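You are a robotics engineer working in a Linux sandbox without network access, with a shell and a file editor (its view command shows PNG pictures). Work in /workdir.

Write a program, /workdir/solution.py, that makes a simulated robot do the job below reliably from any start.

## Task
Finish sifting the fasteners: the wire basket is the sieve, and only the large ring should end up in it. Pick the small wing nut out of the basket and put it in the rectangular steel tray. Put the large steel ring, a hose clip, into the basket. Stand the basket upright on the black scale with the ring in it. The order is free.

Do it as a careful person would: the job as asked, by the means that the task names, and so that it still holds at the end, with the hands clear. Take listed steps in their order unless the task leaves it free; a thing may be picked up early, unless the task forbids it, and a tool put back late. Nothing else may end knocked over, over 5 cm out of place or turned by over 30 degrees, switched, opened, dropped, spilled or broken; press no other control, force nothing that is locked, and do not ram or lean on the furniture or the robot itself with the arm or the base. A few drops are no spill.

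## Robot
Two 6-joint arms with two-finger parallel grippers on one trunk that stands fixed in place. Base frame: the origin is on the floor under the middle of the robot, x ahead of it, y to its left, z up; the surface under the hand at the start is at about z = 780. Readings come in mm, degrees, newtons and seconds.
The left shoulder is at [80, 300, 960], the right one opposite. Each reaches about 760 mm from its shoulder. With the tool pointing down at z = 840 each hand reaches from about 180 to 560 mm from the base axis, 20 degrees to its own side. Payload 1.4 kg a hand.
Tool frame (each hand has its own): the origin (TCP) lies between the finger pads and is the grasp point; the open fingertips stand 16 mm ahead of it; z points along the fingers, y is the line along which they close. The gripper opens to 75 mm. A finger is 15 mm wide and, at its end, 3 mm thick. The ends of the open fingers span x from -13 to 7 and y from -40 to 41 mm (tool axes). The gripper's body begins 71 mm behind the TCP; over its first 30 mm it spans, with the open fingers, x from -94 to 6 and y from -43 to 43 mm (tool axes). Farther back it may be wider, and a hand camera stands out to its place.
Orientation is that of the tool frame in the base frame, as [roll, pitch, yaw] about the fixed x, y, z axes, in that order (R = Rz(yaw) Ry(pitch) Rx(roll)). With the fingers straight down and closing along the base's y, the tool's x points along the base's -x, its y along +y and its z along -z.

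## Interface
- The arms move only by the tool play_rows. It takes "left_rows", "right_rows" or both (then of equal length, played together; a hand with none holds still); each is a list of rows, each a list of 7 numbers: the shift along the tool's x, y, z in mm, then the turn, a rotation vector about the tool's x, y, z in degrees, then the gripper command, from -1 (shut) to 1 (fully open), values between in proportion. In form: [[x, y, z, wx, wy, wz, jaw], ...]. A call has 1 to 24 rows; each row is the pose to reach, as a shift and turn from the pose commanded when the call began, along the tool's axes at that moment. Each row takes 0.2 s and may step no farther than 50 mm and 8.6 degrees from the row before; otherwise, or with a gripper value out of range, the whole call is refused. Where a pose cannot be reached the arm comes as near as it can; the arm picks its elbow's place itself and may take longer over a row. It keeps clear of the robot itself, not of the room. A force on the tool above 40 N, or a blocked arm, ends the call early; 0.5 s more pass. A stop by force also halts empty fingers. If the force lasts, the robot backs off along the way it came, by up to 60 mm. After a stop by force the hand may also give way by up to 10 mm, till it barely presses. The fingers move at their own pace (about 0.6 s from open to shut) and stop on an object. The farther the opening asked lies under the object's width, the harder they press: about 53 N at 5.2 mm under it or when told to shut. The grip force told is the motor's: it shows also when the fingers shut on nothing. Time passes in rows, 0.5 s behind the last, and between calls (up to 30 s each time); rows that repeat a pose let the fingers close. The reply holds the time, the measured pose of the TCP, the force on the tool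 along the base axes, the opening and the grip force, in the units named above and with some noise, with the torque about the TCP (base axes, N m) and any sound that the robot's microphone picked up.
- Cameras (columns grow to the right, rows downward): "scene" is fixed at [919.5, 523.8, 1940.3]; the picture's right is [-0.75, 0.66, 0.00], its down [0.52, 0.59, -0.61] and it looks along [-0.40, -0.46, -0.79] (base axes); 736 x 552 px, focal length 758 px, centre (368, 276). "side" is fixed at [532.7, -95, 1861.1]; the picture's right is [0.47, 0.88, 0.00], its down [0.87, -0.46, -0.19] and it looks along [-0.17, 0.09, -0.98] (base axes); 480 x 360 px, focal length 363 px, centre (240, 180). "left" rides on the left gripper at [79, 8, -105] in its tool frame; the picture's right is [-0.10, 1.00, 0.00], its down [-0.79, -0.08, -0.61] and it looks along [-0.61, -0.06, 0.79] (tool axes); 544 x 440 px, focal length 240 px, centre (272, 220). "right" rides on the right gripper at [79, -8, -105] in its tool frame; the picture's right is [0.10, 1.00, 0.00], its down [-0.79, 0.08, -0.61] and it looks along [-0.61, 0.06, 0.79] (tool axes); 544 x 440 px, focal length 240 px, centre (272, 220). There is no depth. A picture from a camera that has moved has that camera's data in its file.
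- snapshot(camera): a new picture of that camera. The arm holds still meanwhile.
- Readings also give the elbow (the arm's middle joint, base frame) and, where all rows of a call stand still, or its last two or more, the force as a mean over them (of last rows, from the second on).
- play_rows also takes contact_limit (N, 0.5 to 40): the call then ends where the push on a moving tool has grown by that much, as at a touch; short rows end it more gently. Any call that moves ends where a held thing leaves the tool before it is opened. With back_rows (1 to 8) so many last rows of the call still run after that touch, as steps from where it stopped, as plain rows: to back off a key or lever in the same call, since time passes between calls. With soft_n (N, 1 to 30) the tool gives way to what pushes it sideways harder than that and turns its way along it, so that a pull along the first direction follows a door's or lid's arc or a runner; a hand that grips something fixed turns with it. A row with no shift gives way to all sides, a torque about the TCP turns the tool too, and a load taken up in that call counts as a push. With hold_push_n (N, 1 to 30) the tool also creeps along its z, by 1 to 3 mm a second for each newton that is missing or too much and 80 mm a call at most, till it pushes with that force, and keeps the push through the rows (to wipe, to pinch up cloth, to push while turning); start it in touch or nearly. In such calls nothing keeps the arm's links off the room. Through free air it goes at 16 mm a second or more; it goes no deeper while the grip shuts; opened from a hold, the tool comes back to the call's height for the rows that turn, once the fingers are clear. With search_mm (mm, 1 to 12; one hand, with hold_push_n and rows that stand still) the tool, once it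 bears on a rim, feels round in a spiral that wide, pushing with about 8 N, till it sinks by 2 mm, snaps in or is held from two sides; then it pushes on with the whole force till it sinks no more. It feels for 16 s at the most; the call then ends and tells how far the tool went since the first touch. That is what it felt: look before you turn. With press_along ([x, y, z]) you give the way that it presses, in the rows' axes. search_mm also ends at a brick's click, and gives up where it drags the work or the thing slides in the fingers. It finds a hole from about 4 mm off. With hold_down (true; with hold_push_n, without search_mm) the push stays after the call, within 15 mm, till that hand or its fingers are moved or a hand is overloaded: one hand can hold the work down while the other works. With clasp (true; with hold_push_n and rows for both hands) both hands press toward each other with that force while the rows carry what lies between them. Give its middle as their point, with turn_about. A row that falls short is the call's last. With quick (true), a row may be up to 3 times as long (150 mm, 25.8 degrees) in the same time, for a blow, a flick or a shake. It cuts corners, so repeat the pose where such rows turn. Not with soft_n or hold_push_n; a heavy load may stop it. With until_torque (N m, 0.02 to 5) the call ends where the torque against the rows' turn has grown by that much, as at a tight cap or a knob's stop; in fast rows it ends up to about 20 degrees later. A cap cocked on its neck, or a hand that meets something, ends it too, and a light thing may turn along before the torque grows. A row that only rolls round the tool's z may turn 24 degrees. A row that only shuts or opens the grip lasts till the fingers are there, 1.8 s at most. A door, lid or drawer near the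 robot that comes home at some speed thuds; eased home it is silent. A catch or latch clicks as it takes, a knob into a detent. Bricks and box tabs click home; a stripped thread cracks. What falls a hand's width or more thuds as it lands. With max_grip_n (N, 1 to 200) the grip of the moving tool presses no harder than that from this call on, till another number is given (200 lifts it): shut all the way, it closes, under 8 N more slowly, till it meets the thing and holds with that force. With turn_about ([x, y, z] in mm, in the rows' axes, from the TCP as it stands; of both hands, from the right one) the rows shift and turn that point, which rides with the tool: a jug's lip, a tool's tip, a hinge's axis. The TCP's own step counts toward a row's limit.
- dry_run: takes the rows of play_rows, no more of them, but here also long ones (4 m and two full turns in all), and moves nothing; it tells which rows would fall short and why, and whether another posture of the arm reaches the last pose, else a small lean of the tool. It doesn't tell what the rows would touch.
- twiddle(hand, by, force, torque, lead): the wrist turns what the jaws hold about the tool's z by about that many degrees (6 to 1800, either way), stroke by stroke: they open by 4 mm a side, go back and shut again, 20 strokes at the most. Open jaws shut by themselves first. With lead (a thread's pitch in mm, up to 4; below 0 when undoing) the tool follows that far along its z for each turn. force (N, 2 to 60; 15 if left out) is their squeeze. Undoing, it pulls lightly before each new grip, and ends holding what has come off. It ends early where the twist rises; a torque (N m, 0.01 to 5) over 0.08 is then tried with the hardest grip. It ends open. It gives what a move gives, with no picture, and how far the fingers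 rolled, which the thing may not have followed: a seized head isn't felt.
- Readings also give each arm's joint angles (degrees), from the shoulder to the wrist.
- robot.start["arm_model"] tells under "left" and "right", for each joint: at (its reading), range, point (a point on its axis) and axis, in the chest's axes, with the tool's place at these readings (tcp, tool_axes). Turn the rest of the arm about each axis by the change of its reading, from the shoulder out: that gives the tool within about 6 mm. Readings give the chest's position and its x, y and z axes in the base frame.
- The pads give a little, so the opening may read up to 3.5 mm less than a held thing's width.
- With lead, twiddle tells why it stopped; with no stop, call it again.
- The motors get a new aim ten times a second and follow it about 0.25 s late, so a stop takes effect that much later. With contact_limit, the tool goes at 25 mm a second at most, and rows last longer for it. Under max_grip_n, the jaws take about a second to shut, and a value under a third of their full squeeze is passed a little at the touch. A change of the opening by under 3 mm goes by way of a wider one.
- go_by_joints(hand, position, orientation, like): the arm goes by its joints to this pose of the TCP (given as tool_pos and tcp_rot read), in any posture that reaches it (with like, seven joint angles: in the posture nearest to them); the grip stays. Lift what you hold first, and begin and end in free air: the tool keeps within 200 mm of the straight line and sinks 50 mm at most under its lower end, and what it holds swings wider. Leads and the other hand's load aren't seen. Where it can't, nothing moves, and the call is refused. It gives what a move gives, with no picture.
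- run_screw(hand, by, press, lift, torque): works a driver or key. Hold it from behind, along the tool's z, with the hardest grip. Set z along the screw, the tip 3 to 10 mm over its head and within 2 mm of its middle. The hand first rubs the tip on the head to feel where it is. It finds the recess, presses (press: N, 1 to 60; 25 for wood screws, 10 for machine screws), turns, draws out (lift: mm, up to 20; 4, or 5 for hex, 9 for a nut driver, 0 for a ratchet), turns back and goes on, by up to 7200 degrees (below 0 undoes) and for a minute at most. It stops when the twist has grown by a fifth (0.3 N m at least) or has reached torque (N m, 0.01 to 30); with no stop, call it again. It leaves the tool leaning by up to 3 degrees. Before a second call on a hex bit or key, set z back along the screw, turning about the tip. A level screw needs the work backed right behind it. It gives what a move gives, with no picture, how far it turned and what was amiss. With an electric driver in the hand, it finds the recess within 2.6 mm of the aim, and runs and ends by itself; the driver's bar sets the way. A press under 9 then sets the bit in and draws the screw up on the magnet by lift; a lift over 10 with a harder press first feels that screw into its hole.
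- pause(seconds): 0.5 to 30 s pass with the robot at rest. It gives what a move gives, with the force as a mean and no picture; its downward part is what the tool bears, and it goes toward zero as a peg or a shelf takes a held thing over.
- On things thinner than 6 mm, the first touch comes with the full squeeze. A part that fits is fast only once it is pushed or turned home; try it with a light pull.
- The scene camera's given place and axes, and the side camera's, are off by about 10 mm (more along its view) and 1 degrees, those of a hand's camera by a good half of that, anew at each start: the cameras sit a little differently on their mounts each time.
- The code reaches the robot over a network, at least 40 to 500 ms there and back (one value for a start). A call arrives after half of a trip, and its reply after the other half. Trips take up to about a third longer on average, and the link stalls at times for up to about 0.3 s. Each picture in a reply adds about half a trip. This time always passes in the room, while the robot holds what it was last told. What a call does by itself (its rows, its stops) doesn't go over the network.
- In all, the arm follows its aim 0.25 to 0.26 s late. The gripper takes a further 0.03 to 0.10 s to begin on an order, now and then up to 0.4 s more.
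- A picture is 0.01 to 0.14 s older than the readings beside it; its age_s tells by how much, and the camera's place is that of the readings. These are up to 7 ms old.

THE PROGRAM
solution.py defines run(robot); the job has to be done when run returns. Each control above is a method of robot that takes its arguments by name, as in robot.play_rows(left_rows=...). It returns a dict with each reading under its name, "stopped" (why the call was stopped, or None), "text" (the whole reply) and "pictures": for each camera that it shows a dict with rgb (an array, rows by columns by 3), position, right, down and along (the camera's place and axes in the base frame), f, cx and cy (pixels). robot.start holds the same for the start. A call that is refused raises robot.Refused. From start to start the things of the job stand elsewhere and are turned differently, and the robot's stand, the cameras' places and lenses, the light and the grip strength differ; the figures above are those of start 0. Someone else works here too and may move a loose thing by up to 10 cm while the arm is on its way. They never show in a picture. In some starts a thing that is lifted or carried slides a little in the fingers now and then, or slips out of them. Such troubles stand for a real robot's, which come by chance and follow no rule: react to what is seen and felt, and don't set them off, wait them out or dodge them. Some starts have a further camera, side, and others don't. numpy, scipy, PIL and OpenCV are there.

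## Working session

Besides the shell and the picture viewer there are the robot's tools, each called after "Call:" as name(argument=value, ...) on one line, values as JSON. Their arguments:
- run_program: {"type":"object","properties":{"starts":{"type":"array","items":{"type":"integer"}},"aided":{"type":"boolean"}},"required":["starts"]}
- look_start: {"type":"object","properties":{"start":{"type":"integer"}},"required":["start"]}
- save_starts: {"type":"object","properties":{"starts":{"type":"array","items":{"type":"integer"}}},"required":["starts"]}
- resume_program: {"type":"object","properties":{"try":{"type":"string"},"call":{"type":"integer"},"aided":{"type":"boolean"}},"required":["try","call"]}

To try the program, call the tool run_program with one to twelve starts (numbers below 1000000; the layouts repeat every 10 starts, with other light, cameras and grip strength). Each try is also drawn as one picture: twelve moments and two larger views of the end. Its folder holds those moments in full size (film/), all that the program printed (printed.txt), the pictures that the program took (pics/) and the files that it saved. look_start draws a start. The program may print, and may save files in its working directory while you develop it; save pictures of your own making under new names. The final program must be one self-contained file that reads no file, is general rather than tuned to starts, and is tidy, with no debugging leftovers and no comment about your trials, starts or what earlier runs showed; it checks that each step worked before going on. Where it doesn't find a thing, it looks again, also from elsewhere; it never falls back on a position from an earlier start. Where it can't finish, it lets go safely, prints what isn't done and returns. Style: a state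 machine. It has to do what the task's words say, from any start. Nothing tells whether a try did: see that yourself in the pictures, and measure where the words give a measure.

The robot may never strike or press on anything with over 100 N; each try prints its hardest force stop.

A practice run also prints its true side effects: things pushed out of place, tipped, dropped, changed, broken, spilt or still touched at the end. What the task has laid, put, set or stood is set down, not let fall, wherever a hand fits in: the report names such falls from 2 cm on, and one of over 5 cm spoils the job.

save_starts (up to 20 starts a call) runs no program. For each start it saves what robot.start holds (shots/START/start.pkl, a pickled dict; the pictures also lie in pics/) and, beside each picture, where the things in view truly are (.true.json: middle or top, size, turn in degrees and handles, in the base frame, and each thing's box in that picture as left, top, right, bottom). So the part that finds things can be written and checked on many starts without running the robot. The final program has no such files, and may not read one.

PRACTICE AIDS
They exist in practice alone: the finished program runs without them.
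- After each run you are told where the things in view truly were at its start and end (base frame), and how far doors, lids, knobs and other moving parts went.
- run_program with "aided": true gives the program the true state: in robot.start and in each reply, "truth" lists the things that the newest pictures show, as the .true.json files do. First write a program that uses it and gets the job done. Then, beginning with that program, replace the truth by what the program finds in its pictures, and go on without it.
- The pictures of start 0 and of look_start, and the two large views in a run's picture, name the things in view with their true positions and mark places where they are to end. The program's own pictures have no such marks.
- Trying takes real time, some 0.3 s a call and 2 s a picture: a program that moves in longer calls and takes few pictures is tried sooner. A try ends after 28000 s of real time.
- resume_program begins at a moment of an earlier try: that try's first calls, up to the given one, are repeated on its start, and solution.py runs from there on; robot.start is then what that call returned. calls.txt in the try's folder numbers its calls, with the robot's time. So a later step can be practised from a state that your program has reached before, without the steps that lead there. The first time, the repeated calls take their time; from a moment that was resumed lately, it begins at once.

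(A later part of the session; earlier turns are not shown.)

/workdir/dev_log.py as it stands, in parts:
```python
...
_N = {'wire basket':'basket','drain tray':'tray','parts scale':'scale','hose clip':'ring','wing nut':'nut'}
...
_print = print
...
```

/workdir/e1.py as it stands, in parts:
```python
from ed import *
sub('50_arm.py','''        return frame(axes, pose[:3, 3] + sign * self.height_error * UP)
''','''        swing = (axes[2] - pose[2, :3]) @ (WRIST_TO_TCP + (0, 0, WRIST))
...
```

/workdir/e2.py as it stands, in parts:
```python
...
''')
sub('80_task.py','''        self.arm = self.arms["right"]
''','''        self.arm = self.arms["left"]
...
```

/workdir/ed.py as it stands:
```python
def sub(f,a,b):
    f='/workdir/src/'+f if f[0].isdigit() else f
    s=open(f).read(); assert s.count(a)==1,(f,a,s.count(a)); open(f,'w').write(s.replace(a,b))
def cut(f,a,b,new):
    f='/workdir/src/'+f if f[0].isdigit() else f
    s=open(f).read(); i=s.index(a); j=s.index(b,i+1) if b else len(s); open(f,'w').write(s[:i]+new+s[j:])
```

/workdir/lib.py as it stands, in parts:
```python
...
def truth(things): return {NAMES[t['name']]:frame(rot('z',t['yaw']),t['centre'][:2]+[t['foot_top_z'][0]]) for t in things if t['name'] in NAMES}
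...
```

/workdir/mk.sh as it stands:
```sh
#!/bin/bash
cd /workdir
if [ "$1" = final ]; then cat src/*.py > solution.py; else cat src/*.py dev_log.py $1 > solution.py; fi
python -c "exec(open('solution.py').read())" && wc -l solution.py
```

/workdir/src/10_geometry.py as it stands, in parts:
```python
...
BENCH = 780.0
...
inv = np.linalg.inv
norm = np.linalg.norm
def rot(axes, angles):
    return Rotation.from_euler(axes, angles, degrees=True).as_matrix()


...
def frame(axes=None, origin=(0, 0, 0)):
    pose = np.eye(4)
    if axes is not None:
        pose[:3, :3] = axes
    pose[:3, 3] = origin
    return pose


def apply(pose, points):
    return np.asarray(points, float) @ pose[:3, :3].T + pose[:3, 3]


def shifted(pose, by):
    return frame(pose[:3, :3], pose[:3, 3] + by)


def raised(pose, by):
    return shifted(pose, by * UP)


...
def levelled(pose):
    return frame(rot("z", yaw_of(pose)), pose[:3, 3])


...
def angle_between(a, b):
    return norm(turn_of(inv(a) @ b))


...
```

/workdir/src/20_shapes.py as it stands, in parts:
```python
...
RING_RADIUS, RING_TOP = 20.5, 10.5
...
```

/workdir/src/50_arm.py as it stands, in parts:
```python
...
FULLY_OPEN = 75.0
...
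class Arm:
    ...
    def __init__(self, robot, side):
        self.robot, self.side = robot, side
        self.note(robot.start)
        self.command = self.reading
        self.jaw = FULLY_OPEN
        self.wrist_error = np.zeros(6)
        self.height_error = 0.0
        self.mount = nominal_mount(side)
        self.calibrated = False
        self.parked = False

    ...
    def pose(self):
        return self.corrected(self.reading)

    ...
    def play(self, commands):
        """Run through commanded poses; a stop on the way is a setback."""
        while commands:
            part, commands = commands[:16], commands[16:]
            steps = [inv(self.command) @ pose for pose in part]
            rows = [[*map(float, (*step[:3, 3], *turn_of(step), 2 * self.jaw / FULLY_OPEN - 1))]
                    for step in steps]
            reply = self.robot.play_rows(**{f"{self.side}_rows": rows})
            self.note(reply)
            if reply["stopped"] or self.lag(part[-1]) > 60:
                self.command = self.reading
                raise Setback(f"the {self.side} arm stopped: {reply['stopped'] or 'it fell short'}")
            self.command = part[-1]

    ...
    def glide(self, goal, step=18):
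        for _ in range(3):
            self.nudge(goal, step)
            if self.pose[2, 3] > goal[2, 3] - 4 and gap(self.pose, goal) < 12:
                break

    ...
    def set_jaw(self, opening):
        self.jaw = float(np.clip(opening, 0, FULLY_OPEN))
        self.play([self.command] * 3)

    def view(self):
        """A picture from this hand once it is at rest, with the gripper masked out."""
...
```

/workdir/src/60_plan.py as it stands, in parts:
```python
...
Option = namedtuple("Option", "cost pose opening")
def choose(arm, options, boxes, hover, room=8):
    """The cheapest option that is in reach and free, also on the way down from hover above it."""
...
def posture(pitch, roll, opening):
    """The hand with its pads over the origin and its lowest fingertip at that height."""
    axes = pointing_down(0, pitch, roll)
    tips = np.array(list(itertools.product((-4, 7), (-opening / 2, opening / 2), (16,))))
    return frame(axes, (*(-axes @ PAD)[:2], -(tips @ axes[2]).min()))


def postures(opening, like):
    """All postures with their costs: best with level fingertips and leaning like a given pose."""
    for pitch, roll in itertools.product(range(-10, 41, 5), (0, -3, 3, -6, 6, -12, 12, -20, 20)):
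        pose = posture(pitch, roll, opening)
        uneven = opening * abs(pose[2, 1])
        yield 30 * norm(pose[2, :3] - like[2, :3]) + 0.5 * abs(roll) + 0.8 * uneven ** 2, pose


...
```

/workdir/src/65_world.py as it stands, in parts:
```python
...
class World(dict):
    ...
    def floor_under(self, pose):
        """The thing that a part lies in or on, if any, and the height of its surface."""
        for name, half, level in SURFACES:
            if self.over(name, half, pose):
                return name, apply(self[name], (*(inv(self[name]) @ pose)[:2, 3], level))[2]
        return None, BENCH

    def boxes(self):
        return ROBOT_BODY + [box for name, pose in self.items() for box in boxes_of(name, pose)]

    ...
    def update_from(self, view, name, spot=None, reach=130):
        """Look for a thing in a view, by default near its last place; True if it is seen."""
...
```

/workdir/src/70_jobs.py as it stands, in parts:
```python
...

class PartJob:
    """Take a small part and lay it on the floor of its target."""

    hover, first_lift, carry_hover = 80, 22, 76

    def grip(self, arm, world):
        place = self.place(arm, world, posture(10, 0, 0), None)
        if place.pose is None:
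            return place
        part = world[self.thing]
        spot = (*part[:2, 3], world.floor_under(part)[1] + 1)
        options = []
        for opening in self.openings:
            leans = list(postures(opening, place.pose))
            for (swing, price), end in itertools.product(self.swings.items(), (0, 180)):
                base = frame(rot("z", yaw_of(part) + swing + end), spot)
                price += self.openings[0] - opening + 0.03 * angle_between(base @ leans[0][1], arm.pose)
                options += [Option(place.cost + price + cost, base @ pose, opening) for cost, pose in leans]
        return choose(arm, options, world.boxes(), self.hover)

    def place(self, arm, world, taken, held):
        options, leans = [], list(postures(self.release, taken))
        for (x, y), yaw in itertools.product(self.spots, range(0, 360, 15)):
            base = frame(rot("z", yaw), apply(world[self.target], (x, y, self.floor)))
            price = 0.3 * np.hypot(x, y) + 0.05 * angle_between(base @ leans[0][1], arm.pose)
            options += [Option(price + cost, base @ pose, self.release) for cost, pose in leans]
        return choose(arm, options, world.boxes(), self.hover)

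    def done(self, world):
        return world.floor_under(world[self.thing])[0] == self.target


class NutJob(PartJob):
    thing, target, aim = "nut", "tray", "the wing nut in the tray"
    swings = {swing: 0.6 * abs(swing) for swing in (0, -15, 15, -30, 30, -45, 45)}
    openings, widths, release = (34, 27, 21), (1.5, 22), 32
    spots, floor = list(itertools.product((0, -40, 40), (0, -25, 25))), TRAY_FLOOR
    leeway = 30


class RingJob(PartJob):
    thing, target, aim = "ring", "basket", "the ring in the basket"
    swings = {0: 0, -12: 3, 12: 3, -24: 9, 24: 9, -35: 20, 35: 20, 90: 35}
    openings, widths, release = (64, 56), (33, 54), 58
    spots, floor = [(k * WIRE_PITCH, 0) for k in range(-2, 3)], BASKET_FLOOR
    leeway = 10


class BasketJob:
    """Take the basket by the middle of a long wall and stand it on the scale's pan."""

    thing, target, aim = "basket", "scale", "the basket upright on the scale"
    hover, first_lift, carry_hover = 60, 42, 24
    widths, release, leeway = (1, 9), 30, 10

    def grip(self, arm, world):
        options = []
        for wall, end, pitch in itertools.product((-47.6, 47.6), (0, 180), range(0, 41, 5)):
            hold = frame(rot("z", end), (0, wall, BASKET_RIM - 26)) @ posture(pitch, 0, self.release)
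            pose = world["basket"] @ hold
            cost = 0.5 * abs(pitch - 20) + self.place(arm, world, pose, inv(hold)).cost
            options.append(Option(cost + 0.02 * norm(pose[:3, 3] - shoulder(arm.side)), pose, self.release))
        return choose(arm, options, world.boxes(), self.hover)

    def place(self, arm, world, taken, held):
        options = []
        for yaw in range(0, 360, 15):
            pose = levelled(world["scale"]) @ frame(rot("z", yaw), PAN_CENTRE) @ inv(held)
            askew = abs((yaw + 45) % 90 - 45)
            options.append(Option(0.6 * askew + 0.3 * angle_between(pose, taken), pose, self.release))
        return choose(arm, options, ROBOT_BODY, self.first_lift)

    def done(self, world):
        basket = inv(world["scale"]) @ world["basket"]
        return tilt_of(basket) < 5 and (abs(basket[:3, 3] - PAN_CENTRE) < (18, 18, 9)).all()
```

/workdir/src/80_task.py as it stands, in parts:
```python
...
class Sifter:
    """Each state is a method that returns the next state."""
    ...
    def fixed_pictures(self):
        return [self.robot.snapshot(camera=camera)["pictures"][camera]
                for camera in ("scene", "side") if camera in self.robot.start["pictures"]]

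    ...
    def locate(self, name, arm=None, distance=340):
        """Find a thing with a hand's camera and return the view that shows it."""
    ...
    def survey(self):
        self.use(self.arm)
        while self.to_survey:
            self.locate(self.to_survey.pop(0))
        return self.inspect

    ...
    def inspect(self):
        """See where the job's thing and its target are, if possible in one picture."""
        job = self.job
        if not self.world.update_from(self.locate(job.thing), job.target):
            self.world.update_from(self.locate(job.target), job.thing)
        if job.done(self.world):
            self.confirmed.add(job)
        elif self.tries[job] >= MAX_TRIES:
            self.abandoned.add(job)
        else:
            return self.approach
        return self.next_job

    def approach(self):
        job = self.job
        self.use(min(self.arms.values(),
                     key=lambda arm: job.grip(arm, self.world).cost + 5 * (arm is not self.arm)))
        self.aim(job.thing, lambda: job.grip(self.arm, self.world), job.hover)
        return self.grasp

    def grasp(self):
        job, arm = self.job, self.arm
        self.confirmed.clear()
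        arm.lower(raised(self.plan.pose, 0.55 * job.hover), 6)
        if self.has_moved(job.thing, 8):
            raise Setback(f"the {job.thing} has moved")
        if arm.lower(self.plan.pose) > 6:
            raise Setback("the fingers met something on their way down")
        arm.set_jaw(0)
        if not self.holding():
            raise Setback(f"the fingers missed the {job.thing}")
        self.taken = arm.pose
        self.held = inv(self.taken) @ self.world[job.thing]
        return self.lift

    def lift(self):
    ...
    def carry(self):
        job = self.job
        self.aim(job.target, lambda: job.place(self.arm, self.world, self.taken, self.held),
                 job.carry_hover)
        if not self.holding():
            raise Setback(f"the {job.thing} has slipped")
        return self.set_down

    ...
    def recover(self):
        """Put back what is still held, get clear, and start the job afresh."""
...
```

```bash
cd /workdir && python - <<'E'
from ed import *
sub('80_task.py','''            self.world.update_from(self.locate(job.target), job.thing)
''','''            self.locate(job.target)
''')
E
cat > probe5.py <<'E'


def _cycles(m):
    inv_n = {v: k for k, v in _N.items()}
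    def rel():
        m.arm.view(); t = m.robot.truth[inv_n[m.job.thing]]
        return np.array([*apply(inv(m.arm.pose), t['centre']), t.get('tilt') or 0])
    m.survey()
    for j in (1, 0, 1, 2, 1, 0, 1, 2, 1, 1, 1, 1):
        m.job = m.jobs[j]; m.tries.clear()
        try:
            m.inspect(); m.approach(); m.grasp(); a = rel(); m.lift(); b = rel()
            top = raised(m.taken, 50 if j == 2 else 80)
            m.arm.glide(top); m.arm.glide(shifted(top, (0, -40, 0))); m.arm.glide(top); c = rel()
            _print(m.job.thing, (b - a).round(), (c - a).round())
        except Setback as e: _print(m.job.thing, str(e)[:90], m.arm.pose[2, 3].round())
        try: m.recover()
        except Setback as e: _print('rec', str(e)[:90]); m.recover()
Sifter.run = _cycles
E
./mk.sh probe5.py
```

```text
1350 solution.py
```

Call:
run_program(starts=[11,21,0], aided=true)

```text
start 11: the program ran to its end; ended at 555 s after 400 calls; force stops 0; side effects: hose clip was dropped, not set down; hose clip was let fall 7 cm into its place; picture: runs/014_start11/film.png
truly, at the start (base frame, mm): wing nut middle [450.0, 0.0, 798.0], turned -90.0 degrees; drain tray middle [372.0, -209.0, 791.0], turned -174.0 degrees; hose clip middle [326.0, -25.0, 786.0], turned 17.0 degrees; wire basket middle [450.0, 0.0, 811.0], turned -90.0 degrees; parts scale pan top [488.0, 220.0, 798.0], turned -90.0 degrees; parts scale middle [470.0, 220.0, 789.0], turned -90.0 degrees; parts scale tare button middle [384.0, 165.0, 799.0], slid to -0.0 (shut 0.0, open 2.0); rusty flat bar middle [818.0, -240.0, 785.0], turned -152.0 degrees; rag middle [658.0, -652.0, 783.0], its own corners [[547.0, -552.0, 783.0], [556.0, -756.0, 783.0], [761.0, -748.0, 783.0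], [753.0, -544.0, 784.0]], 100% lying open
truly, at the end (base frame, mm): wing nut middle [448.0, 16.0, 792.0], turned -57.0 degrees; drain tray middle [372.0, -209.0, 791.0], turned -174.0 degrees; hose clip middle [375.0, 26.0, 799.0], turned -26.0 degrees; wire basket middle [451.0, -7.0, 811.0], turned -90.0 degrees; parts scale pan top [488.0, 220.0, 798.0], turned -90.0 degrees; parts scale tare button middle [384.0, 165.0, 799.0], slid to -0.0 (shut 0.0, open 2.0); parts scale middle [470.0, 220.0, 789.0], turned -90.0 degrees; vice jaw middle [270.0, -740.0, 850.0], slid to 0.0 (shut 0.0, open 80.0); vice screw bar middle [195.0, -740.0, 826.0], turned to 0.0 degrees (shut 0.0, open 200.0)
truly, parts that move: parts scale tare button slides from 0 (shut) to 2 (open) mm: -0 at the start, -0 to -0 on the way, -0 at the end; vice jaw slides from 0 (shut) to 80 (open) mm: 0 at the start, 0 to 0 on the way, 0 at the end; vice screw bar turns from 0 (shut) to 200 (open) degrees: 0 at the start, 0 to 0 on the way, 0 at the end
ring [-1.  0.  1.  1.] [-0. -0.  1. -1.]
nut [ 0. -0.  0. -1.] [-0.  1.  0.  0.]
ring the ring has moved 847.0
basket [-0. -1.  2.  3.] [-2. -2.  4.  4.]
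ring [ 2. -0.  2.  2.] [ 2. -3.  1.  1.]
nut [1. 0. 1. 0.] [ 2. -1. -0.  0.]
ring [ 0. -0.  1.  1.] [ 1.  0. -0. -1.]
basket [ 1. -1.  3.  3.] [-1. -2.  5.  4.]
ring [ 2. -0.  1.  2.] [ 1. -3.  1.  1.]
ring [ 0. -1.  1.  2.] [ 0. -3.  1.  1.]
ring [ 1. -0.  1.  2.] [ 1. -2.  1.  1.]
ring the left arm stopped: stopped in row 2 (left hand): the held thing left the tool; the comm 881.0
calls 400 views 84 t 555 cpu 36

start 21: the program ran to its end; ended at 617 s after 413 calls; force stops 0; side effects: none; picture: runs/014_start21/film.png
truly, at the start (base frame, mm): wing nut middle [450.0, 0.0, 798.0], turned -90.0 degrees; drain tray middle [372.0, -209.0, 791.0], turned -174.0 degrees; hose clip middle [326.0, -25.0, 786.0], turned 17.0 degrees; wire basket middle [450.0, 0.0, 811.0], turned -90.0 degrees; parts scale pan top [488.0, 220.0, 798.0], turned -90.0 degrees; parts scale tare button middle [384.0, 165.0, 799.0], slid to -0.0 (shut 0.0, open 2.0); parts scale middle [470.0, 220.0, 789.0], turned -90.0 degrees
truly, at the end (base frame, mm): wing nut middle [454.0, -2.0, 796.0], turned -89.0 degrees; drain tray middle [372.0, -209.0, 791.0], turned -174.0 degrees; hose clip middle [344.0, 53.0, 786.0], turned 36.0 degrees; wire basket middle [450.0, -8.0, 811.0], turned -89.0 degrees; parts scale pan top [488.0, 220.0, 798.0], turned -90.0 degrees; parts scale tare button middle [384.0, 165.0, 799.0], slid to -0.0 (shut 0.0, open 2.0); parts scale middle [470.0, 220.0, 789.0], turned -90.0 degrees; vice jaw middle [270.0, -740.0, 850.0], slid to 0.0 (shut 0.0, open 80.0); vice screw bar middle [195.0, -740.0, 826.0], turned to 0.0 degrees (shut 0.0, open 200.0)
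truly, parts that move: parts scale tare button slides from 0 (shut) to 2 (open) mm: -0 at the start, -0 to -0 on the way, -0 at the end; vice jaw slides from 0 (shut) to 80 (open) mm: 0 at the start, 0 to 0 on the way, 0 at the end; vice screw bar turns from 0 (shut) to 200 (open) degrees: 0 at the start, 0 to 0 on the way, 0 at the end
ring the ring has moved 847.0
nut [ 0.  1.  1. -1.] [0. 0. 1. 0.]
ring [-0. -0.  1.  1.] [-1. -1.  0.  0.]
basket [ 1. -0.  3.  3.] [ 0. -1.  5.  4.]
ring [ 1. -1.  0.  1.] [-1. -3.  1.  1.]
nut [-1. -0. -0.  1.] [ 1. -2. -0.  0.]
ring the right arm stopped: stopped in row 4 (right hand): the held thing left the tool; the co 818.0
basket [-0. -1.  3.  4.] [-2. -3.  4.  4.]
ring [ 0. -0.  2.  1.] [-1. -2.  2.  1.]
ring [-0.  0.  1.  2.] [-1. -3.  1.  1.]
ring [ 2. -0.  2.  1.] [ 1. -2.  2.  0.]
ring [ 1. -0.  1.  0.] [-0. -2.  1.  0.]
calls 413 views 85 t 617 cpu 36

start 0: the program ran to its end; ended at 643 s after 423 calls; force stops 0; side effects: hose clip on the floor; picture: runs/014_start0/film.png
truly, at the start (base frame, mm): wing nut middle [450.0, -50.0, 798.0], turned -90.0 degrees; drain tray middle [501.0, -278.0, 791.0], turned 10.0 degrees; hose clip middle [322.0, -34.0, 786.0], turned -12.0 degrees; wire basket middle [450.0, -50.0, 811.0], turned -90.0 degrees; parts scale pan top [488.0, 170.0, 798.0], turned -90.0 degrees; parts scale tare button middle [384.0, 115.0, 799.0], slid to -0.0 (shut 0.0, open 2.0); parts scale middle [470.0, 170.0, 789.0], turned -90.0 degrees
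truly, at the end (base frame, mm): wing nut middle [449.0, -52.0, 796.0], turned -115.0 degrees; drain tray middle [501.0, -278.0, 791.0], turned 10.0 degrees; hose clip middle [178.0, 232.0, 6.0], turned 121.0 degrees; wire basket middle [451.0, -58.0, 811.0], turned -90.0 degrees; parts scale pan top [488.0, 170.0, 798.0], turned -90.0 degrees; parts scale tare button middle [384.0, 115.0, 799.0], slid to -0.0 (shut 0.0, open 2.0); parts scale middle [470.0, 170.0, 789.0], turned -90.0 degrees; vice jaw middle [270.0, -790.0, 850.0], slid to 0.0 (shut 0.0, open 80.0); sooty piston middle [695.0, 400.0, 819.0], turned -50.0 degrees; vice screw bar middle [195.0, -790.0, 826.0], turned to 0.0 degrees (shut 0.0, open 200.0)
truly, parts that move: parts scale tare button slides from 0 (shut) to 2 (open) mm: -0 at the start, -0 to -0 on the way, -0 at the end; vice jaw slides from 0 (shut) to 80 (open) mm: 0 at the start, 0 to 0 on the way, 0 at the end; vice screw bar turns from 0 (shut) to 200 (open) degrees: 0 at the start, 0 to 0 on the way, 0 at the end
ring the ring has moved 847.0
nut [ 0. -0.  1. -1.] [-0. -0.  0.  0.]
ring [-0. -0.  2.  1.] [-1.  0.  1.  0.]
basket [-0. -1.  2.  3.] [-1. -2.  2.  3.]
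ring [0. 0. 1. 1.] [-0.  0.  0.  0.]
nut [1. 0. 1. 1.] [ 1. -1.  0.  0.]
ring [-1.  0.  1.  1.] [ 0.  1. -1.  0.]
basket [-1. -1.  0.  3.] [-3. -2.  2.  3.]
ring the right arm stopped: stopped in row 1 (right hand): the held thing left the tool; the co 884.0
ring the ring is nowhere to be seen 922.0
ring the ring is nowhere to be seen 921.0
ring the ring is nowhere to be seen 922.0
calls 423 views 113 t 642 cpu 44
```

```bash
cd /workdir && python - <<'E'
from ed import *
sub('50_arm.py','''        self.jaw = FULLY_OPEN
        self.wrist''','''        self.jaw, self.squeeze = FULLY_OPEN, 200
        self.wrist''')
sub('50_arm.py','''**{f"{self.side}_rows": rows})''','''max_grip_n=self.squeeze, **{f"{self.side}_rows": rows})''')
sub('70_jobs.py','''        spot = (*part[:2, 3], world''','''        spot = (*apply(part, self.handle)[:2], world''')
sub('70_jobs.py','''    hover, first_lift, carry_hover = 80, 22, 76
''','''    hover, first_lift, carry_hover = 80, 22, 76
    handle = (0, 0, 0)
''')
E
cat > probe5.py <<'E'


class Pinch(RingJob):
    handle = (23, 0, 0); swings = {90: 0, 80: 8, 100: 8}; openings, widths, release = (30, 24), (3, 22), 26
def _cycles(m):
    def rel():
        m.arm.view(); t = m.robot.truth['hose clip']
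        return np.array([*apply(inv(m.arm.pose), t['centre']), t.get('tilt') or 0])
    m.survey(); out = {}
    for v in 'CBA' * 5:
        m.job = Pinch() if v == 'C' else RingJob(); m.tries.clear(); t0 = None
        for a in m.arms.values(): a.squeeze = 12 if v == 'B' else 200
        try:
            m.inspect(); m.approach(); m.grasp(); t0 = m.robot.t; a = rel(); o = m.arm.opening; m.lift()
            c0 = m.arm.command
            while m.robot.t < t0 + 60: m.arm.play([shifted(c0, (0, 10 * np.sin(k * np.pi / 8), 9 - 9 * np.cos(k * np.pi / 8))) for k in range(1, 17)])
            c = rel(); r = f'o{o} t{a[3]:.0f}>{c[3]:.0f} d{norm((c - a)[:3]):.0f}'
        except Setback as e: r = f'SLIP@{m.robot.t - t0:.0f}' if t0 else str(e)[-22:]
        out.setdefault(v, []).append(r)
        if 'nowhere' in r: break
        try: m.recover()
        except Setback as e: out[v].append('rec' + str(e)[30:60]); m.recover()
    for v in out: _print(v, ' | '.join(out[v]))
Sifter.run = _cycles
E
./mk.sh probe5.py
```

```text
1356 solution.py
```

Call:
run_program(starts=[21,0,19], aided=true)

```text
start 21: the program ran to its end; ended at 1432 s after 631 calls; force stops 0; side effects: none; picture: runs/015_start21/film.png
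truly, at the start (base frame, mm): wing nut middle [450.0, 0.0, 798.0], turned -90.0 degrees; drain tray middle [372.0, -209.0, 791.0], turned -174.0 degrees; hose clip middle [326.0, -25.0, 786.0], turned 17.0 degrees; wire basket middle [450.0, 0.0, 811.0], turned -90.0 degrees; parts scale pan top [488.0, 220.0, 798.0], turned -90.0 degrees; parts scale tare button middle [384.0, 165.0, 799.0], slid to -0.0 (shut 0.0, open 2.0); parts scale middle [470.0, 220.0, 789.0], turned -90.0 degrees
truly, at the end (base frame, mm): wing nut middle [450.0, 0.0, 798.0], turned -90.0 degrees; drain tray middle [372.0, -209.0, 791.0], turned -174.0 degrees; hose clip middle [330.0, -20.0, 786.0], turned -17.0 degrees; wire basket middle [450.0, 0.0, 811.0], turned -90.0 degrees; parts scale pan top [488.0, 220.0, 798.0], turned -90.0 degrees; parts scale tare button middle [384.0, 165.0, 799.0], slid to -0.0 (shut 0.0, open 2.0); parts scale middle [470.0, 220.0, 789.0], turned -90.0 degrees
truly, parts that move: parts scale tare button slides from 0 (shut) to 2 (open) mm: -0 at the start, -0 to -0 on the way, -0 at the end; vice jaw slides from 0 (shut) to 80 (open) mm: 0 at the start, 0 to 0 on the way, 0 at the end; vice screw bar turns from 0 (shut) to 200 (open) degrees: 0 at the start, 0 to 0 on the way, 0 at the end
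C o12.7 t4>5 d1 | o12.7 t6>7 d1 | o12.7 t4>5 d1 | o12.7 t5>6 d1 | o12.7 t7>7 d1
B o41.0 t1>1 d1 | o41.3 t0>1 d1 | SLIP@6 | o41.3 t1>1 d1 | o40.8 t0>3 d2
A o40.3 t1>1 d0 | o40.8 t1>1 d0 | o40.6 t1>1 d2 | o40.8 t0>1 d2 | o40.3 t1>0 d0
calls 631 views 81 t 1432 cpu 36

start 0: the program ran to its end; ended at 1424 s after 638 calls; force stops 0; side effects: none; picture: runs/015_start0/film.png
truly, at the start (base frame, mm): wing nut middle [450.0, -50.0, 798.0], turned -90.0 degrees; drain tray middle [501.0, -278.0, 791.0], turned 10.0 degrees; hose clip middle [322.0, -34.0, 786.0], turned -12.0 degrees; wire basket middle [450.0, -50.0, 811.0], turned -90.0 degrees; parts scale pan top [488.0, 170.0, 798.0], turned -90.0 degrees; parts scale tare button middle [384.0, 115.0, 799.0], slid to -0.0 (shut 0.0, open 2.0); parts scale middle [470.0, 170.0, 789.0], turned -90.0 degrees
truly, at the end (base frame, mm): wing nut middle [450.0, -50.0, 798.0], turned -90.0 degrees; drain tray middle [501.0, -278.0, 791.0], turned 10.0 degrees; hose clip middle [319.0, -36.0, 786.0], turned -94.0 degrees; wire basket middle [450.0, -50.0, 811.0], turned -90.0 degrees; parts scale pan top [488.0, 170.0, 798.0], turned -90.0 degrees; parts scale tare button middle [384.0, 115.0, 799.0], slid to -0.0 (shut 0.0, open 2.0); parts scale middle [470.0, 170.0, 789.0], turned -90.0 degrees
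truly, parts that move: parts scale tare button slides from 0 (shut) to 2 (open) mm: -0 at the start, -0 to -0 on the way, -0 at the end; vice jaw slides from 0 (shut) to 80 (open) mm: 0 at the start, 0 to 0 on the way, 0 at the end; vice screw bar turns from 0 (shut) to 200 (open) degrees: 0 at the start, 0 to 0 on the way, 0 at the end
C o12.3 t7>7 d2 | o12.7 t5>4 d1 | o12.5 t3>2 d1 | o12.2 t4>5 d2 | o12.2 t5>5 d2
B SLIP@48 | o41.0 t0>1 d4 | o40.7 t0>1 d2 | o39.9 t1>2 d1 | o40.9 t0>2 d3
A o39.1 t1>1 d1 | o39.9 t0>1 d1 | o39.9 t1>2 d2 | o40.3 t0>1 d0 | o38.9 t0>1 d1
calls 638 views 81 t 1424 cpu 37

start 19: the program ran to its end; ended at 1322 s after 557 calls; force stops 0; side effects: none; picture: runs/015_start19/film.png
truly, at the start (base frame, mm): wing nut middle [500.0, -50.0, 798.0], turned -90.0 degrees; drain tray middle [454.0, -299.0, 791.0], turned 89.0 degrees; hose clip middle [381.0, -92.0, 786.0], turned -75.0 degrees; wire basket middle [500.0, -50.0, 811.0], turned -90.0 degrees; parts scale pan top [538.0, 170.0, 798.0], turned -90.0 degrees; parts scale tare button middle [434.0, 115.0, 799.0], slid to -0.0 (shut 0.0, open 2.0); parts scale middle [520.0, 170.0, 789.0], turned -90.0 degrees
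truly, at the end (base frame, mm): wing nut middle [500.0, -50.0, 798.0], turned -90.0 degrees; drain tray middle [454.0, -299.0, 791.0], turned 89.0 degrees; hose clip middle [375.0, -145.0, 786.0], turned -97.0 degrees; wire basket middle [500.0, -50.0, 811.0], turned -90.0 degrees; parts scale pan top [538.0, 170.0, 798.0], turned -90.0 degrees; parts scale tare button middle [434.0, 115.0, 799.0], slid to -0.0 (shut 0.0, open 2.0); parts scale middle [520.0, 170.0, 789.0], turned -90.0 degrees
truly, parts that move: parts scale tare button slides from 0 (shut) to 2 (open) mm: -0 at the start, -0 to -0 on the way, -0 at the end; vice screw bar turns from 0 (shut) to 200 (open) degrees: 0 at the start, 0 to 0 on the way, 0 at the end
C the ring has moved | o12.5 t4>2 d1 | o12.1 t3>2 d1 | o11.6 t3>4 d1 | o11.2 t2>2 d1
B o39.8 t1>1 d1 | o40.8 t1>0 d1 | o41.0 t0>1 d2 | o40.7 t0>1 d2 | o41.0 t0>1 d1
A o40.2 t1>2 d0 | o40.3 t0>1 d1 | o39.0 t3>2 d2 | o40.1 t0>1 d0 | o40.6 t0>0 d1
calls 557 views 80 t 1322 cpu 39
```

```bash
cd /workdir && cat > probe5.py <<'E'


class Pinch(RingJob):
    handle = (23, 0, 0); swings = {90: 0, 80: 8, 100: 8}; openings, widths, release = (30, 24), (3, 22), 26
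def _cycles(m):
    def rel():
        m.arm.view(); t = m.robot.truth['hose clip']
        return np.array([*apply(inv(m.arm.pose), t['centre']), t.get('tilt') or 0])
    m.survey(); out = []
    for v in range(12):
        m.job = Pinch(); m.tries.clear()
        try:
            m.inspect(); m.approach(); m.grasp(); a = rel(); o = m.arm.opening; m.lift()
            top = raised(m.taken, 80)
            m.arm.glide(top); m.arm.glide(shifted(top, (0, -40, 0))); m.arm.glide(top)
            c = rel(); r = f'o{o} t{a[3]:.0f}>{c[3]:.0f} d{norm((c - a)[:3]):.0f}'
        except Setback as e: r = str(e)[:90] + str(m.arm.pose[:3, 3].round()) + str(m.robot.truth['hose clip']['centre'])
        out.append(r)
        if 'nowhere' in r: break
        try: m.recover()
        except Setback as e: out.append('rec' + str(e)[30:60]); m.recover()
    _print(' | '.join(out))
Sifter.run = _cycles
E
./mk.sh probe5.py
```

```text
1355 solution.py
```

Call:
run_program(starts=[21,0,11], aided=true)

```text
start 21: the program ran to its end; ended at 554 s after 394 calls; force stops 0; side effects: none; picture: runs/016_start21/film.png
truly, at the start (base frame, mm): wing nut middle [450.0, 0.0, 798.0], turned -90.0 degrees; drain tray middle [372.0, -209.0, 791.0], turned -174.0 degrees; hose clip middle [326.0, -25.0, 786.0], turned 17.0 degrees; wire basket middle [450.0, 0.0, 811.0], turned -90.0 degrees; parts scale pan top [488.0, 220.0, 798.0], turned -90.0 degrees; parts scale tare button middle [384.0, 165.0, 799.0], slid to -0.0 (shut 0.0, open 2.0); parts scale middle [470.0, 220.0, 789.0], turned -90.0 degrees
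truly, at the end (base frame, mm): wing nut middle [457.0, 3.0, 796.0], turned -95.0 degrees; drain tray middle [372.0, -209.0, 791.0], turned -174.0 degrees; hose clip middle [386.0, 49.0, 786.0], turned -27.0 degrees; wire basket middle [457.0, -2.0, 811.0], turned -95.0 degrees; parts scale pan top [488.0, 220.0, 798.0], turned -90.0 degrees; parts scale tare button middle [384.0, 165.0, 799.0], slid to -0.0 (shut 0.0, open 2.0); parts scale middle [470.0, 220.0, 789.0], turned -90.0 degrees
truly, parts that move: parts scale tare button slides from 0 (shut) to 2 (open) mm: -0 at the start, -0 to -0 on the way, -0 at the end; vice jaw slides from 0 (shut) to 80 (open) mm: 0 at the start, 0 to 0 on the way, 0 at the end; vice screw bar turns from 0 (shut) to 200 (open) degrees: 0 at the start, 0 to 0 on the way, 0 at the end
the ring has moved[332. -39. 847.][341.0, 36.0, 786.0] | the right arm stopped: stopped in row 1 (right hand): the held thing left the tool; the co[352.  28. 826.][362.0, 37.0, 786.0] | o12.2 t2>3 d1 | o12.5 t3>3 d1 | o12.2 t2>2 d1 | o12.5 t4>5 d2 | o12.5 t2>3 d2 | o12.5 t4>3 d2 | o12.7 t2>3 d1 | the right arm stopped: stopped in row 2 (right hand): the held thing left the tool; the co[369.  32. 832.][378.0, 46.0, 786.0] | o12.5 t1>0 d1 | o12.5 t4>3 d7
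calls 394 views 63 t 554 cpu 30

start 0: the program ran to its end; ended at 487 s after 385 calls; force stops 0; side effects: none; picture: runs/016_start0/film.png
truly, at the start (base frame, mm): wing nut middle [450.0, -50.0, 798.0], turned -90.0 degrees; drain tray middle [501.0, -278.0, 791.0], turned 10.0 degrees; hose clip middle [322.0, -34.0, 786.0], turned -12.0 degrees; wire basket middle [450.0, -50.0, 811.0], turned -90.0 degrees; parts scale pan top [488.0, 170.0, 798.0], turned -90.0 degrees; parts scale tare button middle [384.0, 115.0, 799.0], slid to -0.0 (shut 0.0, open 2.0); parts scale middle [470.0, 170.0, 789.0], turned -90.0 degrees
truly, at the end (base frame, mm): wing nut middle [450.0, -50.0, 798.0], turned -90.0 degrees; drain tray middle [501.0, -278.0, 791.0], turned 10.0 degrees; hose clip middle [363.0, -99.0, 786.0], turned -79.0 degrees; wire basket middle [450.0, -50.0, 811.0], turned -90.0 degrees; parts scale pan top [488.0, 170.0, 798.0], turned -90.0 degrees; parts scale tare button middle [384.0, 115.0, 799.0], slid to -0.0 (shut 0.0, open 2.0); parts scale middle [470.0, 170.0, 789.0], turned -90.0 degrees
truly, parts that move: parts scale tare button slides from 0 (shut) to 2 (open) mm: -0 at the start, -0 to -0 on the way, -0 at the end; vice jaw slides from 0 (shut) to 80 (open) mm: 0 at the start, 0 to 0 on the way, 0 at the end; vice screw bar turns from 0 (shut) to 200 (open) degrees: 0 at the start, 0 to 0 on the way, 0 at the end
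the ring has moved[324. -47. 847.][342.0, -95.0, 786.0] | o12.7 t3>4 d0 | o12.7 t6>6 d2 | o12.7 t6>7 d1 | o12.5 t3>5 d1 | o12.7 t4>5 d1 | o12.7 t3>3 d0 | o12.7 t3>3 d1 | o12.5 t3>4 d1 | o12.7 t4>4 d1 | o12.7 t3>3 d1 | o12.7 t3>4 d1
calls 385 views 65 t 487 cpu 28

start 11: the program ran to its end; ended at 509 s after 364 calls; force stops 0; side effects: none; picture: runs/016_start11/film.png
truly, at the start (base frame, mm): wing nut middle [450.0, 0.0, 798.0], turned -90.0 degrees; drain tray middle [372.0, -209.0, 791.0], turned -174.0 degrees; hose clip middle [326.0, -25.0, 786.0], turned 17.0 degrees; wire basket middle [450.0, 0.0, 811.0], turned -90.0 degrees; parts scale pan top [488.0, 220.0, 798.0], turned -90.0 degrees; parts scale middle [470.0, 220.0, 789.0], turned -90.0 degrees; parts scale tare button middle [384.0, 165.0, 799.0], slid to -0.0 (shut 0.0, open 2.0); rusty flat bar middle [818.0, -240.0, 785.0], turned -152.0 degrees; rag middle [658.0, -652.0, 783.0], its own corners [[547.0, -552.0, 783.0], [556.0, -756.0, 783.0], [761.0, -748.0, 783.0], [753.0, -544.0, 784.0]], 100% lying open
truly, at the end (base frame, mm): wing nut middle [450.0, 0.0, 798.0], turned -90.0 degrees; drain tray middle [371.0, -214.0, 791.0], turned -173.0 degrees; hose clip middle [282.0, -107.0, 786.0], turned -8.0 degrees; wire basket middle [450.0, 0.0, 811.0], turned -90.0 degrees; parts scale pan top [488.0, 220.0, 798.0], turned -90.0 degrees; parts scale tare button middle [384.0, 165.0, 799.0], slid to -0.0 (shut 0.0, open 2.0); parts scale middle [470.0, 220.0, 789.0], turned -90.0 degrees
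truly, parts that move: parts scale tare button slides from 0 (shut) to 2 (open) mm: -0 at the start, -0 to -0 on the way, -0 at the end; vice jaw slides from 0 (shut) to 80 (open) mm: 0 at the start, 0 to 0 on the way, 0 at the end; vice screw bar turns from 0 (shut) to 200 (open) degrees: 0 at the start, 0 to 0 on the way, 0 at the end
the ring has moved[332. -39. 848.][304.0, -77.0, 786.0] | o12.9 t6>6 d1 | o13.3 t3>3 d1 | o13.1 t4>4 d0 | o13.3 t2>3 d1 | o13.3 t2>2 d1 | o13.4 t4>4 d1 | o13.3 t7>6 d2 | o13.4 t2>1 d1 | o13.4 t2>4 d2 | o13.4 t1>2 d1 | o13.4 t6>6 d1
calls 364 views 66 t 509 cpu 62
```

```bash
cd /workdir && grep -B7 -A1 'STOP' runs/016_start21/log.txt | grep -v 'see \|==' | cut -c1-170; echo; grep -B4 'truth basket' runs/016_start21/log.txt | cut -c1-170; echo; grep -B4 'truth tray' runs/016_start11/log.txt | cut -c1-170; grep 'grasp:' runs/016_start11/log.txt runs/016_start21/log.txt | grep -o 'cost.*' | tr '\n' ' '
```

```text
[48 71s] lower left 1.9 xy [0.1 0. ] ang 0.7 lean 20 yaw 40 40.8/2.6 26.6/0.9 20.7/4.0 20.7/4.6 20.6/5.2 20.4/6.4
[49 71s]    truth ring [342.0, 41.0, 787.0] 16.0 2
[49 73s] jaw 0 -> 12.2
[50 73s] view#13 right [350.2  27.8 800.3] open 12.2 drift  0.8
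[53 78s] glide err [1.2 0.8 2.5] 21.0/0.9 31.8/-2.2 44.8/-2.2
[54 79s] STOP stopped in row 1 (right hand): the held thing left the tool; the commanded pose is now the measured one
--
[319 450s] lower left 3.6 xy [0.3 0.6] ang 0.9 lean 30 yaw 0 43.6/2.6 27.0/2.1 22.4/3.3 22.2/6.0 22.0/7.0
[320 450s]    truth ring [372.0, 49.0, 787.0] -24.0 3
[320 452s] jaw 0 -> 12.2
[321 452s] view#52 right [368.4  31.7 801.6] open 12.2 drift  0.9
[324 457s] glide err [ 0.3 -0.1  3.4] 22.4/0.8 32.1/-3.0 47.2/-1.6
[325 457s]    truth ring [378.0, 46.0, 786.0] -15.0 0
[325 458s] STOP stopped in row 2 (right hand): the held thing left the tool; the commanded pose is now the measured one

[336 475s]    see ring 0.67 [387.7  55.1 780. ] yaw -50 tilt 0.0 err [9.7 9.1] tyaw -15.0
[340 481s] lower left 4.6 xy [0.2 0.3] ang 0.4 lean 40 yaw 0 40.3/0.7 26.0/0.5 23.4/3.4 23.0/7.6
[341 481s]    truth nut [457.0, 3.0, 796.0] -95.0 26
[341 481s]    truth ring [385.0, 51.0, 786.0] -29.0 1
[341 481s]    truth basket [457.0, -2.0, 811.0] -95.0 0

cost 3 cost 6 cost 8 cost 6 cost 16 cost 22 cost 28 cost 36 cost 46 cost 54 cost 56 cost 61 cost 2 cost 8 cost 11 cost 11 cost 14 cost 4 cost 11 cost 17 cost 6 cost 14 cost 36 cost 16 
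```

```bash
cd /workdir && python - <<'E'
from ed import *
cut('70_jobs.py','class PartJob:','    def done(self, world):','''class PartJob:
    """Take a small part by one of its holds and lay it on the floor of its target."""

    hover, first_lift, carry_hover = 80, 22, 76

    def grip(self, arm, world):
        place = self.place(arm, world, posture(10, 0, 0), frame())
        if place.pose is None:
            return place
        part = levelled(world[self.thing])
        part[2, 3] = world.floor_under(part)[1] + 0.5
        options = []
        for opening in self.openings:
            leans = list(postures(opening, place.pose))
            for (price, hold), end in itertools.product(self.holds, (0, 180)):
                base = part @ hold @ frame(rot("z", end))
                price += self.openings[0] - opening + 0.03 * angle_between(base @ leans[0][1], arm.pose)
                options += [Option(place.cost + price + cost, base @ pose, opening) for cost, pose in leans]
        return choose(arm, options, world.boxes(), self.hover)

    def place(self, arm, world, taken, held):
        options, leans = [], list(postures(self.release, taken))
        for (x, y), yaw in itertools.product(self.spots, range(0, 360, 15)):
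            base = frame(rot("z", yaw), apply(world[self.target], (x, y, self.floor)))
            base = base @ frame(origin=(0, -held[1, 3], 0))
            price = 0.3 * np.hypot(x, y) + 0.05 * angle_between(base @ leans[0][1], arm.pose)
            options += [Option(price + cost, base @ pose, self.release) for cost, pose in leans]
        return choose(arm, options, world.boxes(), self.hover)

''')
sub('70_jobs.py','''    swings = {swing: 0.6 * abs(swing) for swing in (0, -15, 15, -30, 30, -45, 45)}
''','''    holds = [(0.6 * abs(swing), frame(rot("z", swing))) for swing in range(-45, 46, 15)]
''')
sub('70_jobs.py','    leeway = 30\n','    leeway, squeeze = 30, 25\n')
cut('70_jobs.py','    swings = {0: 0, -12','    spots, floor = [(k','''    holds = [(0, frame(rot("z", heading)) @ frame(rot("z", 90), (RING_RADIUS + 1, 0, 0)))
             for heading in (0, *range(75, 286, 15))]
    openings, widths, release = (32, 25), (1.5, 22), 26
''')
sub('70_jobs.py','    leeway = 10\n','    leeway, squeeze, carry_hover = 10, 20, 66\n')
sub('70_jobs.py','    widths, release, leeway = (1, 9), 30, 10','    widths, release, leeway, squeeze = (1, 9), 30, 10, 200')
sub('80_task.py','''        arm.set_jaw(0)
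''','''        arm.squeeze = job.squeeze
        arm.set_jaw(0)
''')
E
cat > probe5.py <<'E'


_run0 = Sifter.run
def _cycles(m):
    def rel():
        t = m.robot.truth['hose clip']
        return np.array([*apply(inv(m.arm.pose), t['centre']), t.get('tilt') or 0])
    m.survey(); out = []
    for v in range(8):
        m.job = m.jobs[1]; m.tries.clear()
        try:
            m.inspect(); m.approach(); m.grasp(); a = rel(); o = m.arm.opening; m.lift(); m.carry()
            c = rel(); r = f'o{o} t{a[3]:.0f}>{c[3]:.0f} d{norm((c - a)[:3]):.0f}'; m.recover()
        except Setback as e:
            r = str(e)[-22:]
            if 'left the tool' in str(e):
                p = m.arm.pose @ m.held; m.robot.pause(seconds=2); m.fixed_pictures(); t = m.robot.truth['hose clip']
                r = f"SLIP o{o} from {p[2, 3] - BENCH:.0f} went {(t['centre'] - p[:3, 3])[:2].round()} z{t['centre'][2]} tilt {t.get('tilt')}"
            m.recover()
        out.append(r)
        if 'SLIP' in r: break
    _print(' | '.join(out)); m.tries.clear(); _run0(m)
Sifter.run = _cycles
E
./mk.sh probe5.py
```

```text
1357 solution.py
```

Call:
run_program(starts=[21,0,11,22], aided=true)

```text
start 21: the program ran to its end; ended at 564 s after 270 calls; force stops 0; side effects: none; picture: runs/017_start21/film.png
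truly, at the start (base frame, mm): wing nut middle [450.0, 0.0, 798.0], turned -90.0 degrees; drain tray middle [372.0, -209.0, 791.0], turned -174.0 degrees; hose clip middle [326.0, -25.0, 786.0], turned 17.0 degrees; wire basket middle [450.0, 0.0, 811.0], turned -90.0 degrees; parts scale pan top [488.0, 220.0, 798.0], turned -90.0 degrees; parts scale tare button middle [384.0, 165.0, 799.0], slid to -0.0 (shut 0.0, open 2.0); parts scale middle [470.0, 220.0, 789.0], turned -90.0 degrees
truly, at the end (base frame, mm): wing nut middle [488.0, 217.0, 814.0], turned -85.0 degrees; drain tray middle [372.0, -209.0, 791.0], turned -174.0 degrees; hose clip middle [480.0, 227.0, 813.0], turned 154.0 degrees; wire basket middle [488.0, 223.0, 829.0], turned -89.0 degrees; parts scale pan top [488.0, 220.0, 798.0], turned -90.0 degrees; parts scale tare button middle [384.0, 165.0, 799.0], slid to -0.0 (shut 0.0, open 2.0); parts scale middle [470.0, 220.0, 789.0], turned -90.0 degrees; vice jaw middle [270.0, -740.0, 850.0], slid to 0.0 (shut 0.0, open 80.0); vice screw bar middle [195.0, -740.0, 826.0], turned to 0.0 degrees (shut 0.0, open 200.0)
truly, parts that move: parts scale tare button slides from 0 (shut) to 2 (open) mm: -0 at the start, -0 to -0 on the way, -0 at the end; vice jaw slides from 0 (shut) to 80 (open) mm: 0 at the start, 0 to 0 on the way, 0 at the end; vice screw bar turns from 0 (shut) to 200 (open) degrees: 0 at the start, 0 to 0 on the way, 0 at the end; top spares chest drawer slides from 0 (shut) to 315 (open) mm: 0 at the start, 0 to 0 on the way, 0 at the end; degreaser spray trigger turns from 0 (shut) to 20 (open) degrees: -0 at the start, -0 to -0 on the way, -0 at the end
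o3.6 t5>1 d5 | SLIP o2.6 from 81 went [-66. 173.] z785.0 tilt 175
[207] inspect: the nut is nowhere to be seen
[237] approach: the hand cannot get at the nut
[270] NOT done: the wing nut in the tray
[270] done: the ring in the basket
[270] done: the basket upright on the scale
calls 270 views 63 t 564 cpu 140

start 0: the program ran to its end; ended at 639 s after 362 calls; force stops 0; side effects: none; picture: runs/017_start0/film.png
truly, at the start (base frame, mm): wing nut middle [450.0, -50.0, 798.0], turned -90.0 degrees; drain tray middle [501.0, -278.0, 791.0], turned 10.0 degrees; hose clip middle [322.0, -34.0, 786.0], turned -12.0 degrees; wire basket middle [450.0, -50.0, 811.0], turned -90.0 degrees; parts scale pan top [488.0, 170.0, 798.0], turned -90.0 degrees; parts scale tare button middle [384.0, 115.0, 799.0], slid to -0.0 (shut 0.0, open 2.0); parts scale middle [470.0, 170.0, 789.0], turned -90.0 degrees
truly, at the end (base frame, mm): wing nut middle [492.0, 166.0, 814.0], turned -89.0 degrees; drain tray middle [501.0, -278.0, 791.0], turned 10.0 degrees; hose clip middle [489.0, 177.0, 815.0], turned -42.0 degrees; wire basket middle [491.0, 173.0, 829.0], turned -88.0 degrees; parts scale pan top [488.0, 170.0, 798.0], turned -90.0 degrees; parts scale tare button middle [384.0, 115.0, 799.0], slid to -0.0 (shut 0.0, open 2.0); parts scale middle [470.0, 170.0, 789.0], turned -90.0 degrees; vice jaw middle [270.0, -790.0, 850.0], slid to 0.0 (shut 0.0, open 80.0); vice screw bar middle [195.0, -790.0, 826.0], turned to 0.0 degrees (shut 0.0, open 200.0)
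truly, parts that move: parts scale tare button slides from 0 (shut) to 2 (open) mm: -0 at the start, -0 to -0 on the way, -0 at the end; vice jaw slides from 0 (shut) to 80 (open) mm: 0 at the start, 0 to 0 on the way, 0 at the end; vice screw bar turns from 0 (shut) to 200 (open) degrees: 0 at the start, 0 to 0 on the way, 0 at the end; top spares chest drawer slides from 0 (shut) to 315 (open) mm: 0 at the start, 0 to 0 on the way, 0 at the end
o13.0 t2>2 d3 | o3.5 t0>1 d5 | o12.9 t3>2 d5 | o3.5 t1>1 d5 | o12.5 t3>2 d4 | SLIP o3.4 from 12 went [  3. -12.] z786.0 tilt 0
[310] approach: the hand cannot get at the nut
[350] inspect: the nut is nowhere to be seen
[362] NOT done: the wing nut in the tray
[362] done: the ring in the basket
[362] done: the basket upright on the scale
calls 362 views 76 t 639 cpu 132

start 11: the program ran to its end; ended at 802 s after 489 calls; force stops 0; side effects: none; picture: runs/017_start11/film.png
truly, at the start (base frame, mm): wing nut middle [450.0, 0.0, 798.0], turned -90.0 degrees; drain tray middle [372.0, -209.0, 791.0], turned -174.0 degrees; hose clip middle [326.0, -25.0, 786.0], turned 17.0 degrees; wire basket middle [450.0, 0.0, 811.0], turned -90.0 degrees; parts scale pan top [488.0, 220.0, 798.0], turned -90.0 degrees; parts scale middle [470.0, 220.0, 789.0], turned -90.0 degrees; parts scale tare button middle [384.0, 165.0, 799.0], slid to -0.0 (shut 0.0, open 2.0); rusty flat bar middle [818.0, -240.0, 785.0], turned -152.0 degrees; rag middle [658.0, -652.0, 783.0], its own corners [[547.0, -552.0, 783.0], [556.0, -756.0, 783.0], [761.0, -748.0, 783.0], [753.0, -544.0, 784.0]], 100% lying open
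truly, at the end (base frame, mm): wing nut middle [490.0, 230.0, 814.0], turned -74.0 degrees; drain tray middle [372.0, -209.0, 791.0], turned -174.0 degrees; hose clip middle [492.0, 233.0, 812.0], turned 60.0 degrees; wire basket middle [487.0, 225.0, 829.0], turned -89.0 degrees; parts scale pan top [488.0, 220.0, 798.0], turned -90.0 degrees; parts scale tare button middle [384.0, 165.0, 799.0], slid to -0.0 (shut 0.0, open 2.0); parts scale middle [470.0, 220.0, 789.0], turned -90.0 degrees; vice jaw middle [270.0, -740.0, 850.0], slid to 0.0 (shut 0.0, open 80.0); vice screw bar middle [195.0, -740.0, 826.0], turned to 0.0 degrees (shut 0.0, open 200.0)
truly, parts that move: parts scale tare button slides from 0 (shut) to 2 (open) mm: -0 at the start, -0 to -0 on the way, -0 at the end; vice jaw slides from 0 (shut) to 80 (open) mm: 0 at the start, 0 to 0 on the way, 0 at the end; vice screw bar turns from 0 (shut) to 200 (open) degrees: 0 at the start, 0 to 0 on the way, 0 at the end; top spares chest drawer slides from 0 (shut) to 315 (open) mm: 0 at the start, 0 to 0 on the way, 0 at the end
o3.1 t3>2 d4 | o3.2 t1>3 d5 | o3.2 t4>2 d6 | o3.6 t0>4 d7 | o3.2 t1>3 d4 | o2.7 t6>4 d4 | o3.7 t3>3 d3 | o3.1 t2>3 d4
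[399] grasp: the fingers met something on their way down
[420] grasp: the fingers met something on their way down
[441] grasp: the fingers met something on their way down
[484] inspect: the nut is nowhere to be seen
[489] NOT done: the wing nut in the tray
[489] done: the ring in the basket
[489] done: the basket upright on the scale
calls 489 views 88 t 802 cpu 121

start 22: the program ran to its end; ended at 1116 s after 587 calls; force stops 0; side effects: none; picture: runs/017_start22/film.png
truly, at the start (base frame, mm): wing nut middle [400.0, 0.0, 798.0], turned -90.0 degrees; drain tray middle [333.0, -258.0, 791.0], turned -103.0 degrees; hose clip middle [255.0, -47.0, 786.0], turned -2.0 degrees; wire basket middle [400.0, 0.0, 811.0], turned -90.0 degrees; parts scale pan top [438.0, 220.0, 798.0], turned -90.0 degrees; parts scale tare button middle [334.0, 165.0, 799.0], slid to -0.0 (shut 0.0, open 2.0); parts scale middle [420.0, 220.0, 789.0], turned -90.0 degrees
truly, at the end (base frame, mm): wing nut middle [434.0, 214.0, 815.0], turned -83.0 degrees; drain tray middle [333.0, -258.0, 791.0], turned -103.0 degrees; hose clip middle [441.0, 217.0, 812.0], turned -170.0 degrees; wire basket middle [436.0, 216.0, 829.0], turned -89.0 degrees; parts scale pan top [438.0, 220.0, 798.0], turned -90.0 degrees; parts scale tare button middle [334.0, 165.0, 799.0], slid to -0.0 (shut 0.0, open 2.0); parts scale middle [420.0, 220.0, 789.0], turned -90.0 degrees; vice jaw middle [219.0, -740.0, 850.0], slid to 0.0 (shut 0.0, open 80.0); vice screw bar middle [145.0, -740.0, 826.0], turned to 0.0 degrees (shut 0.0, open 200.0); sooty piston middle [645.0, 450.0, 819.0], turned -50.0 degrees
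truly, parts that move: parts scale tare button slides from 0 (shut) to 2 (open) mm: -0 at the start, -0 to -0 on the way, -0 at the end; vice jaw slides from 0 (shut) to 80 (open) mm: 0 at the start, 0 to 0 on the way, 0 at the end; vice screw bar turns from 0 (shut) to 200 (open) degrees: 0 at the start, 0 to 0 on the way, 0 at the end
o3.6 t2>2 d5 | o3.6 t1>2 d6 | o2.9 t3>3 d5 | o3.1 t3>4 d4 | o3.6 t0>1 d5 | o3.4 t1>1 d4 | o3.2 t1>1 d3 | o3.4 t1>1 d3
[434] carry: the tray is not where it was
[484] carry: the tray is not where it was
[547] grasp: the fingers missed the nut
[549] recover: row 1 steps farther than a row can; nothing moved
[586] NOT done: the wing nut in the tray
[586] done: the ring in the basket
[586] done: the basket upright on the scale
calls 586 views 92 t 1116 cpu 132
```

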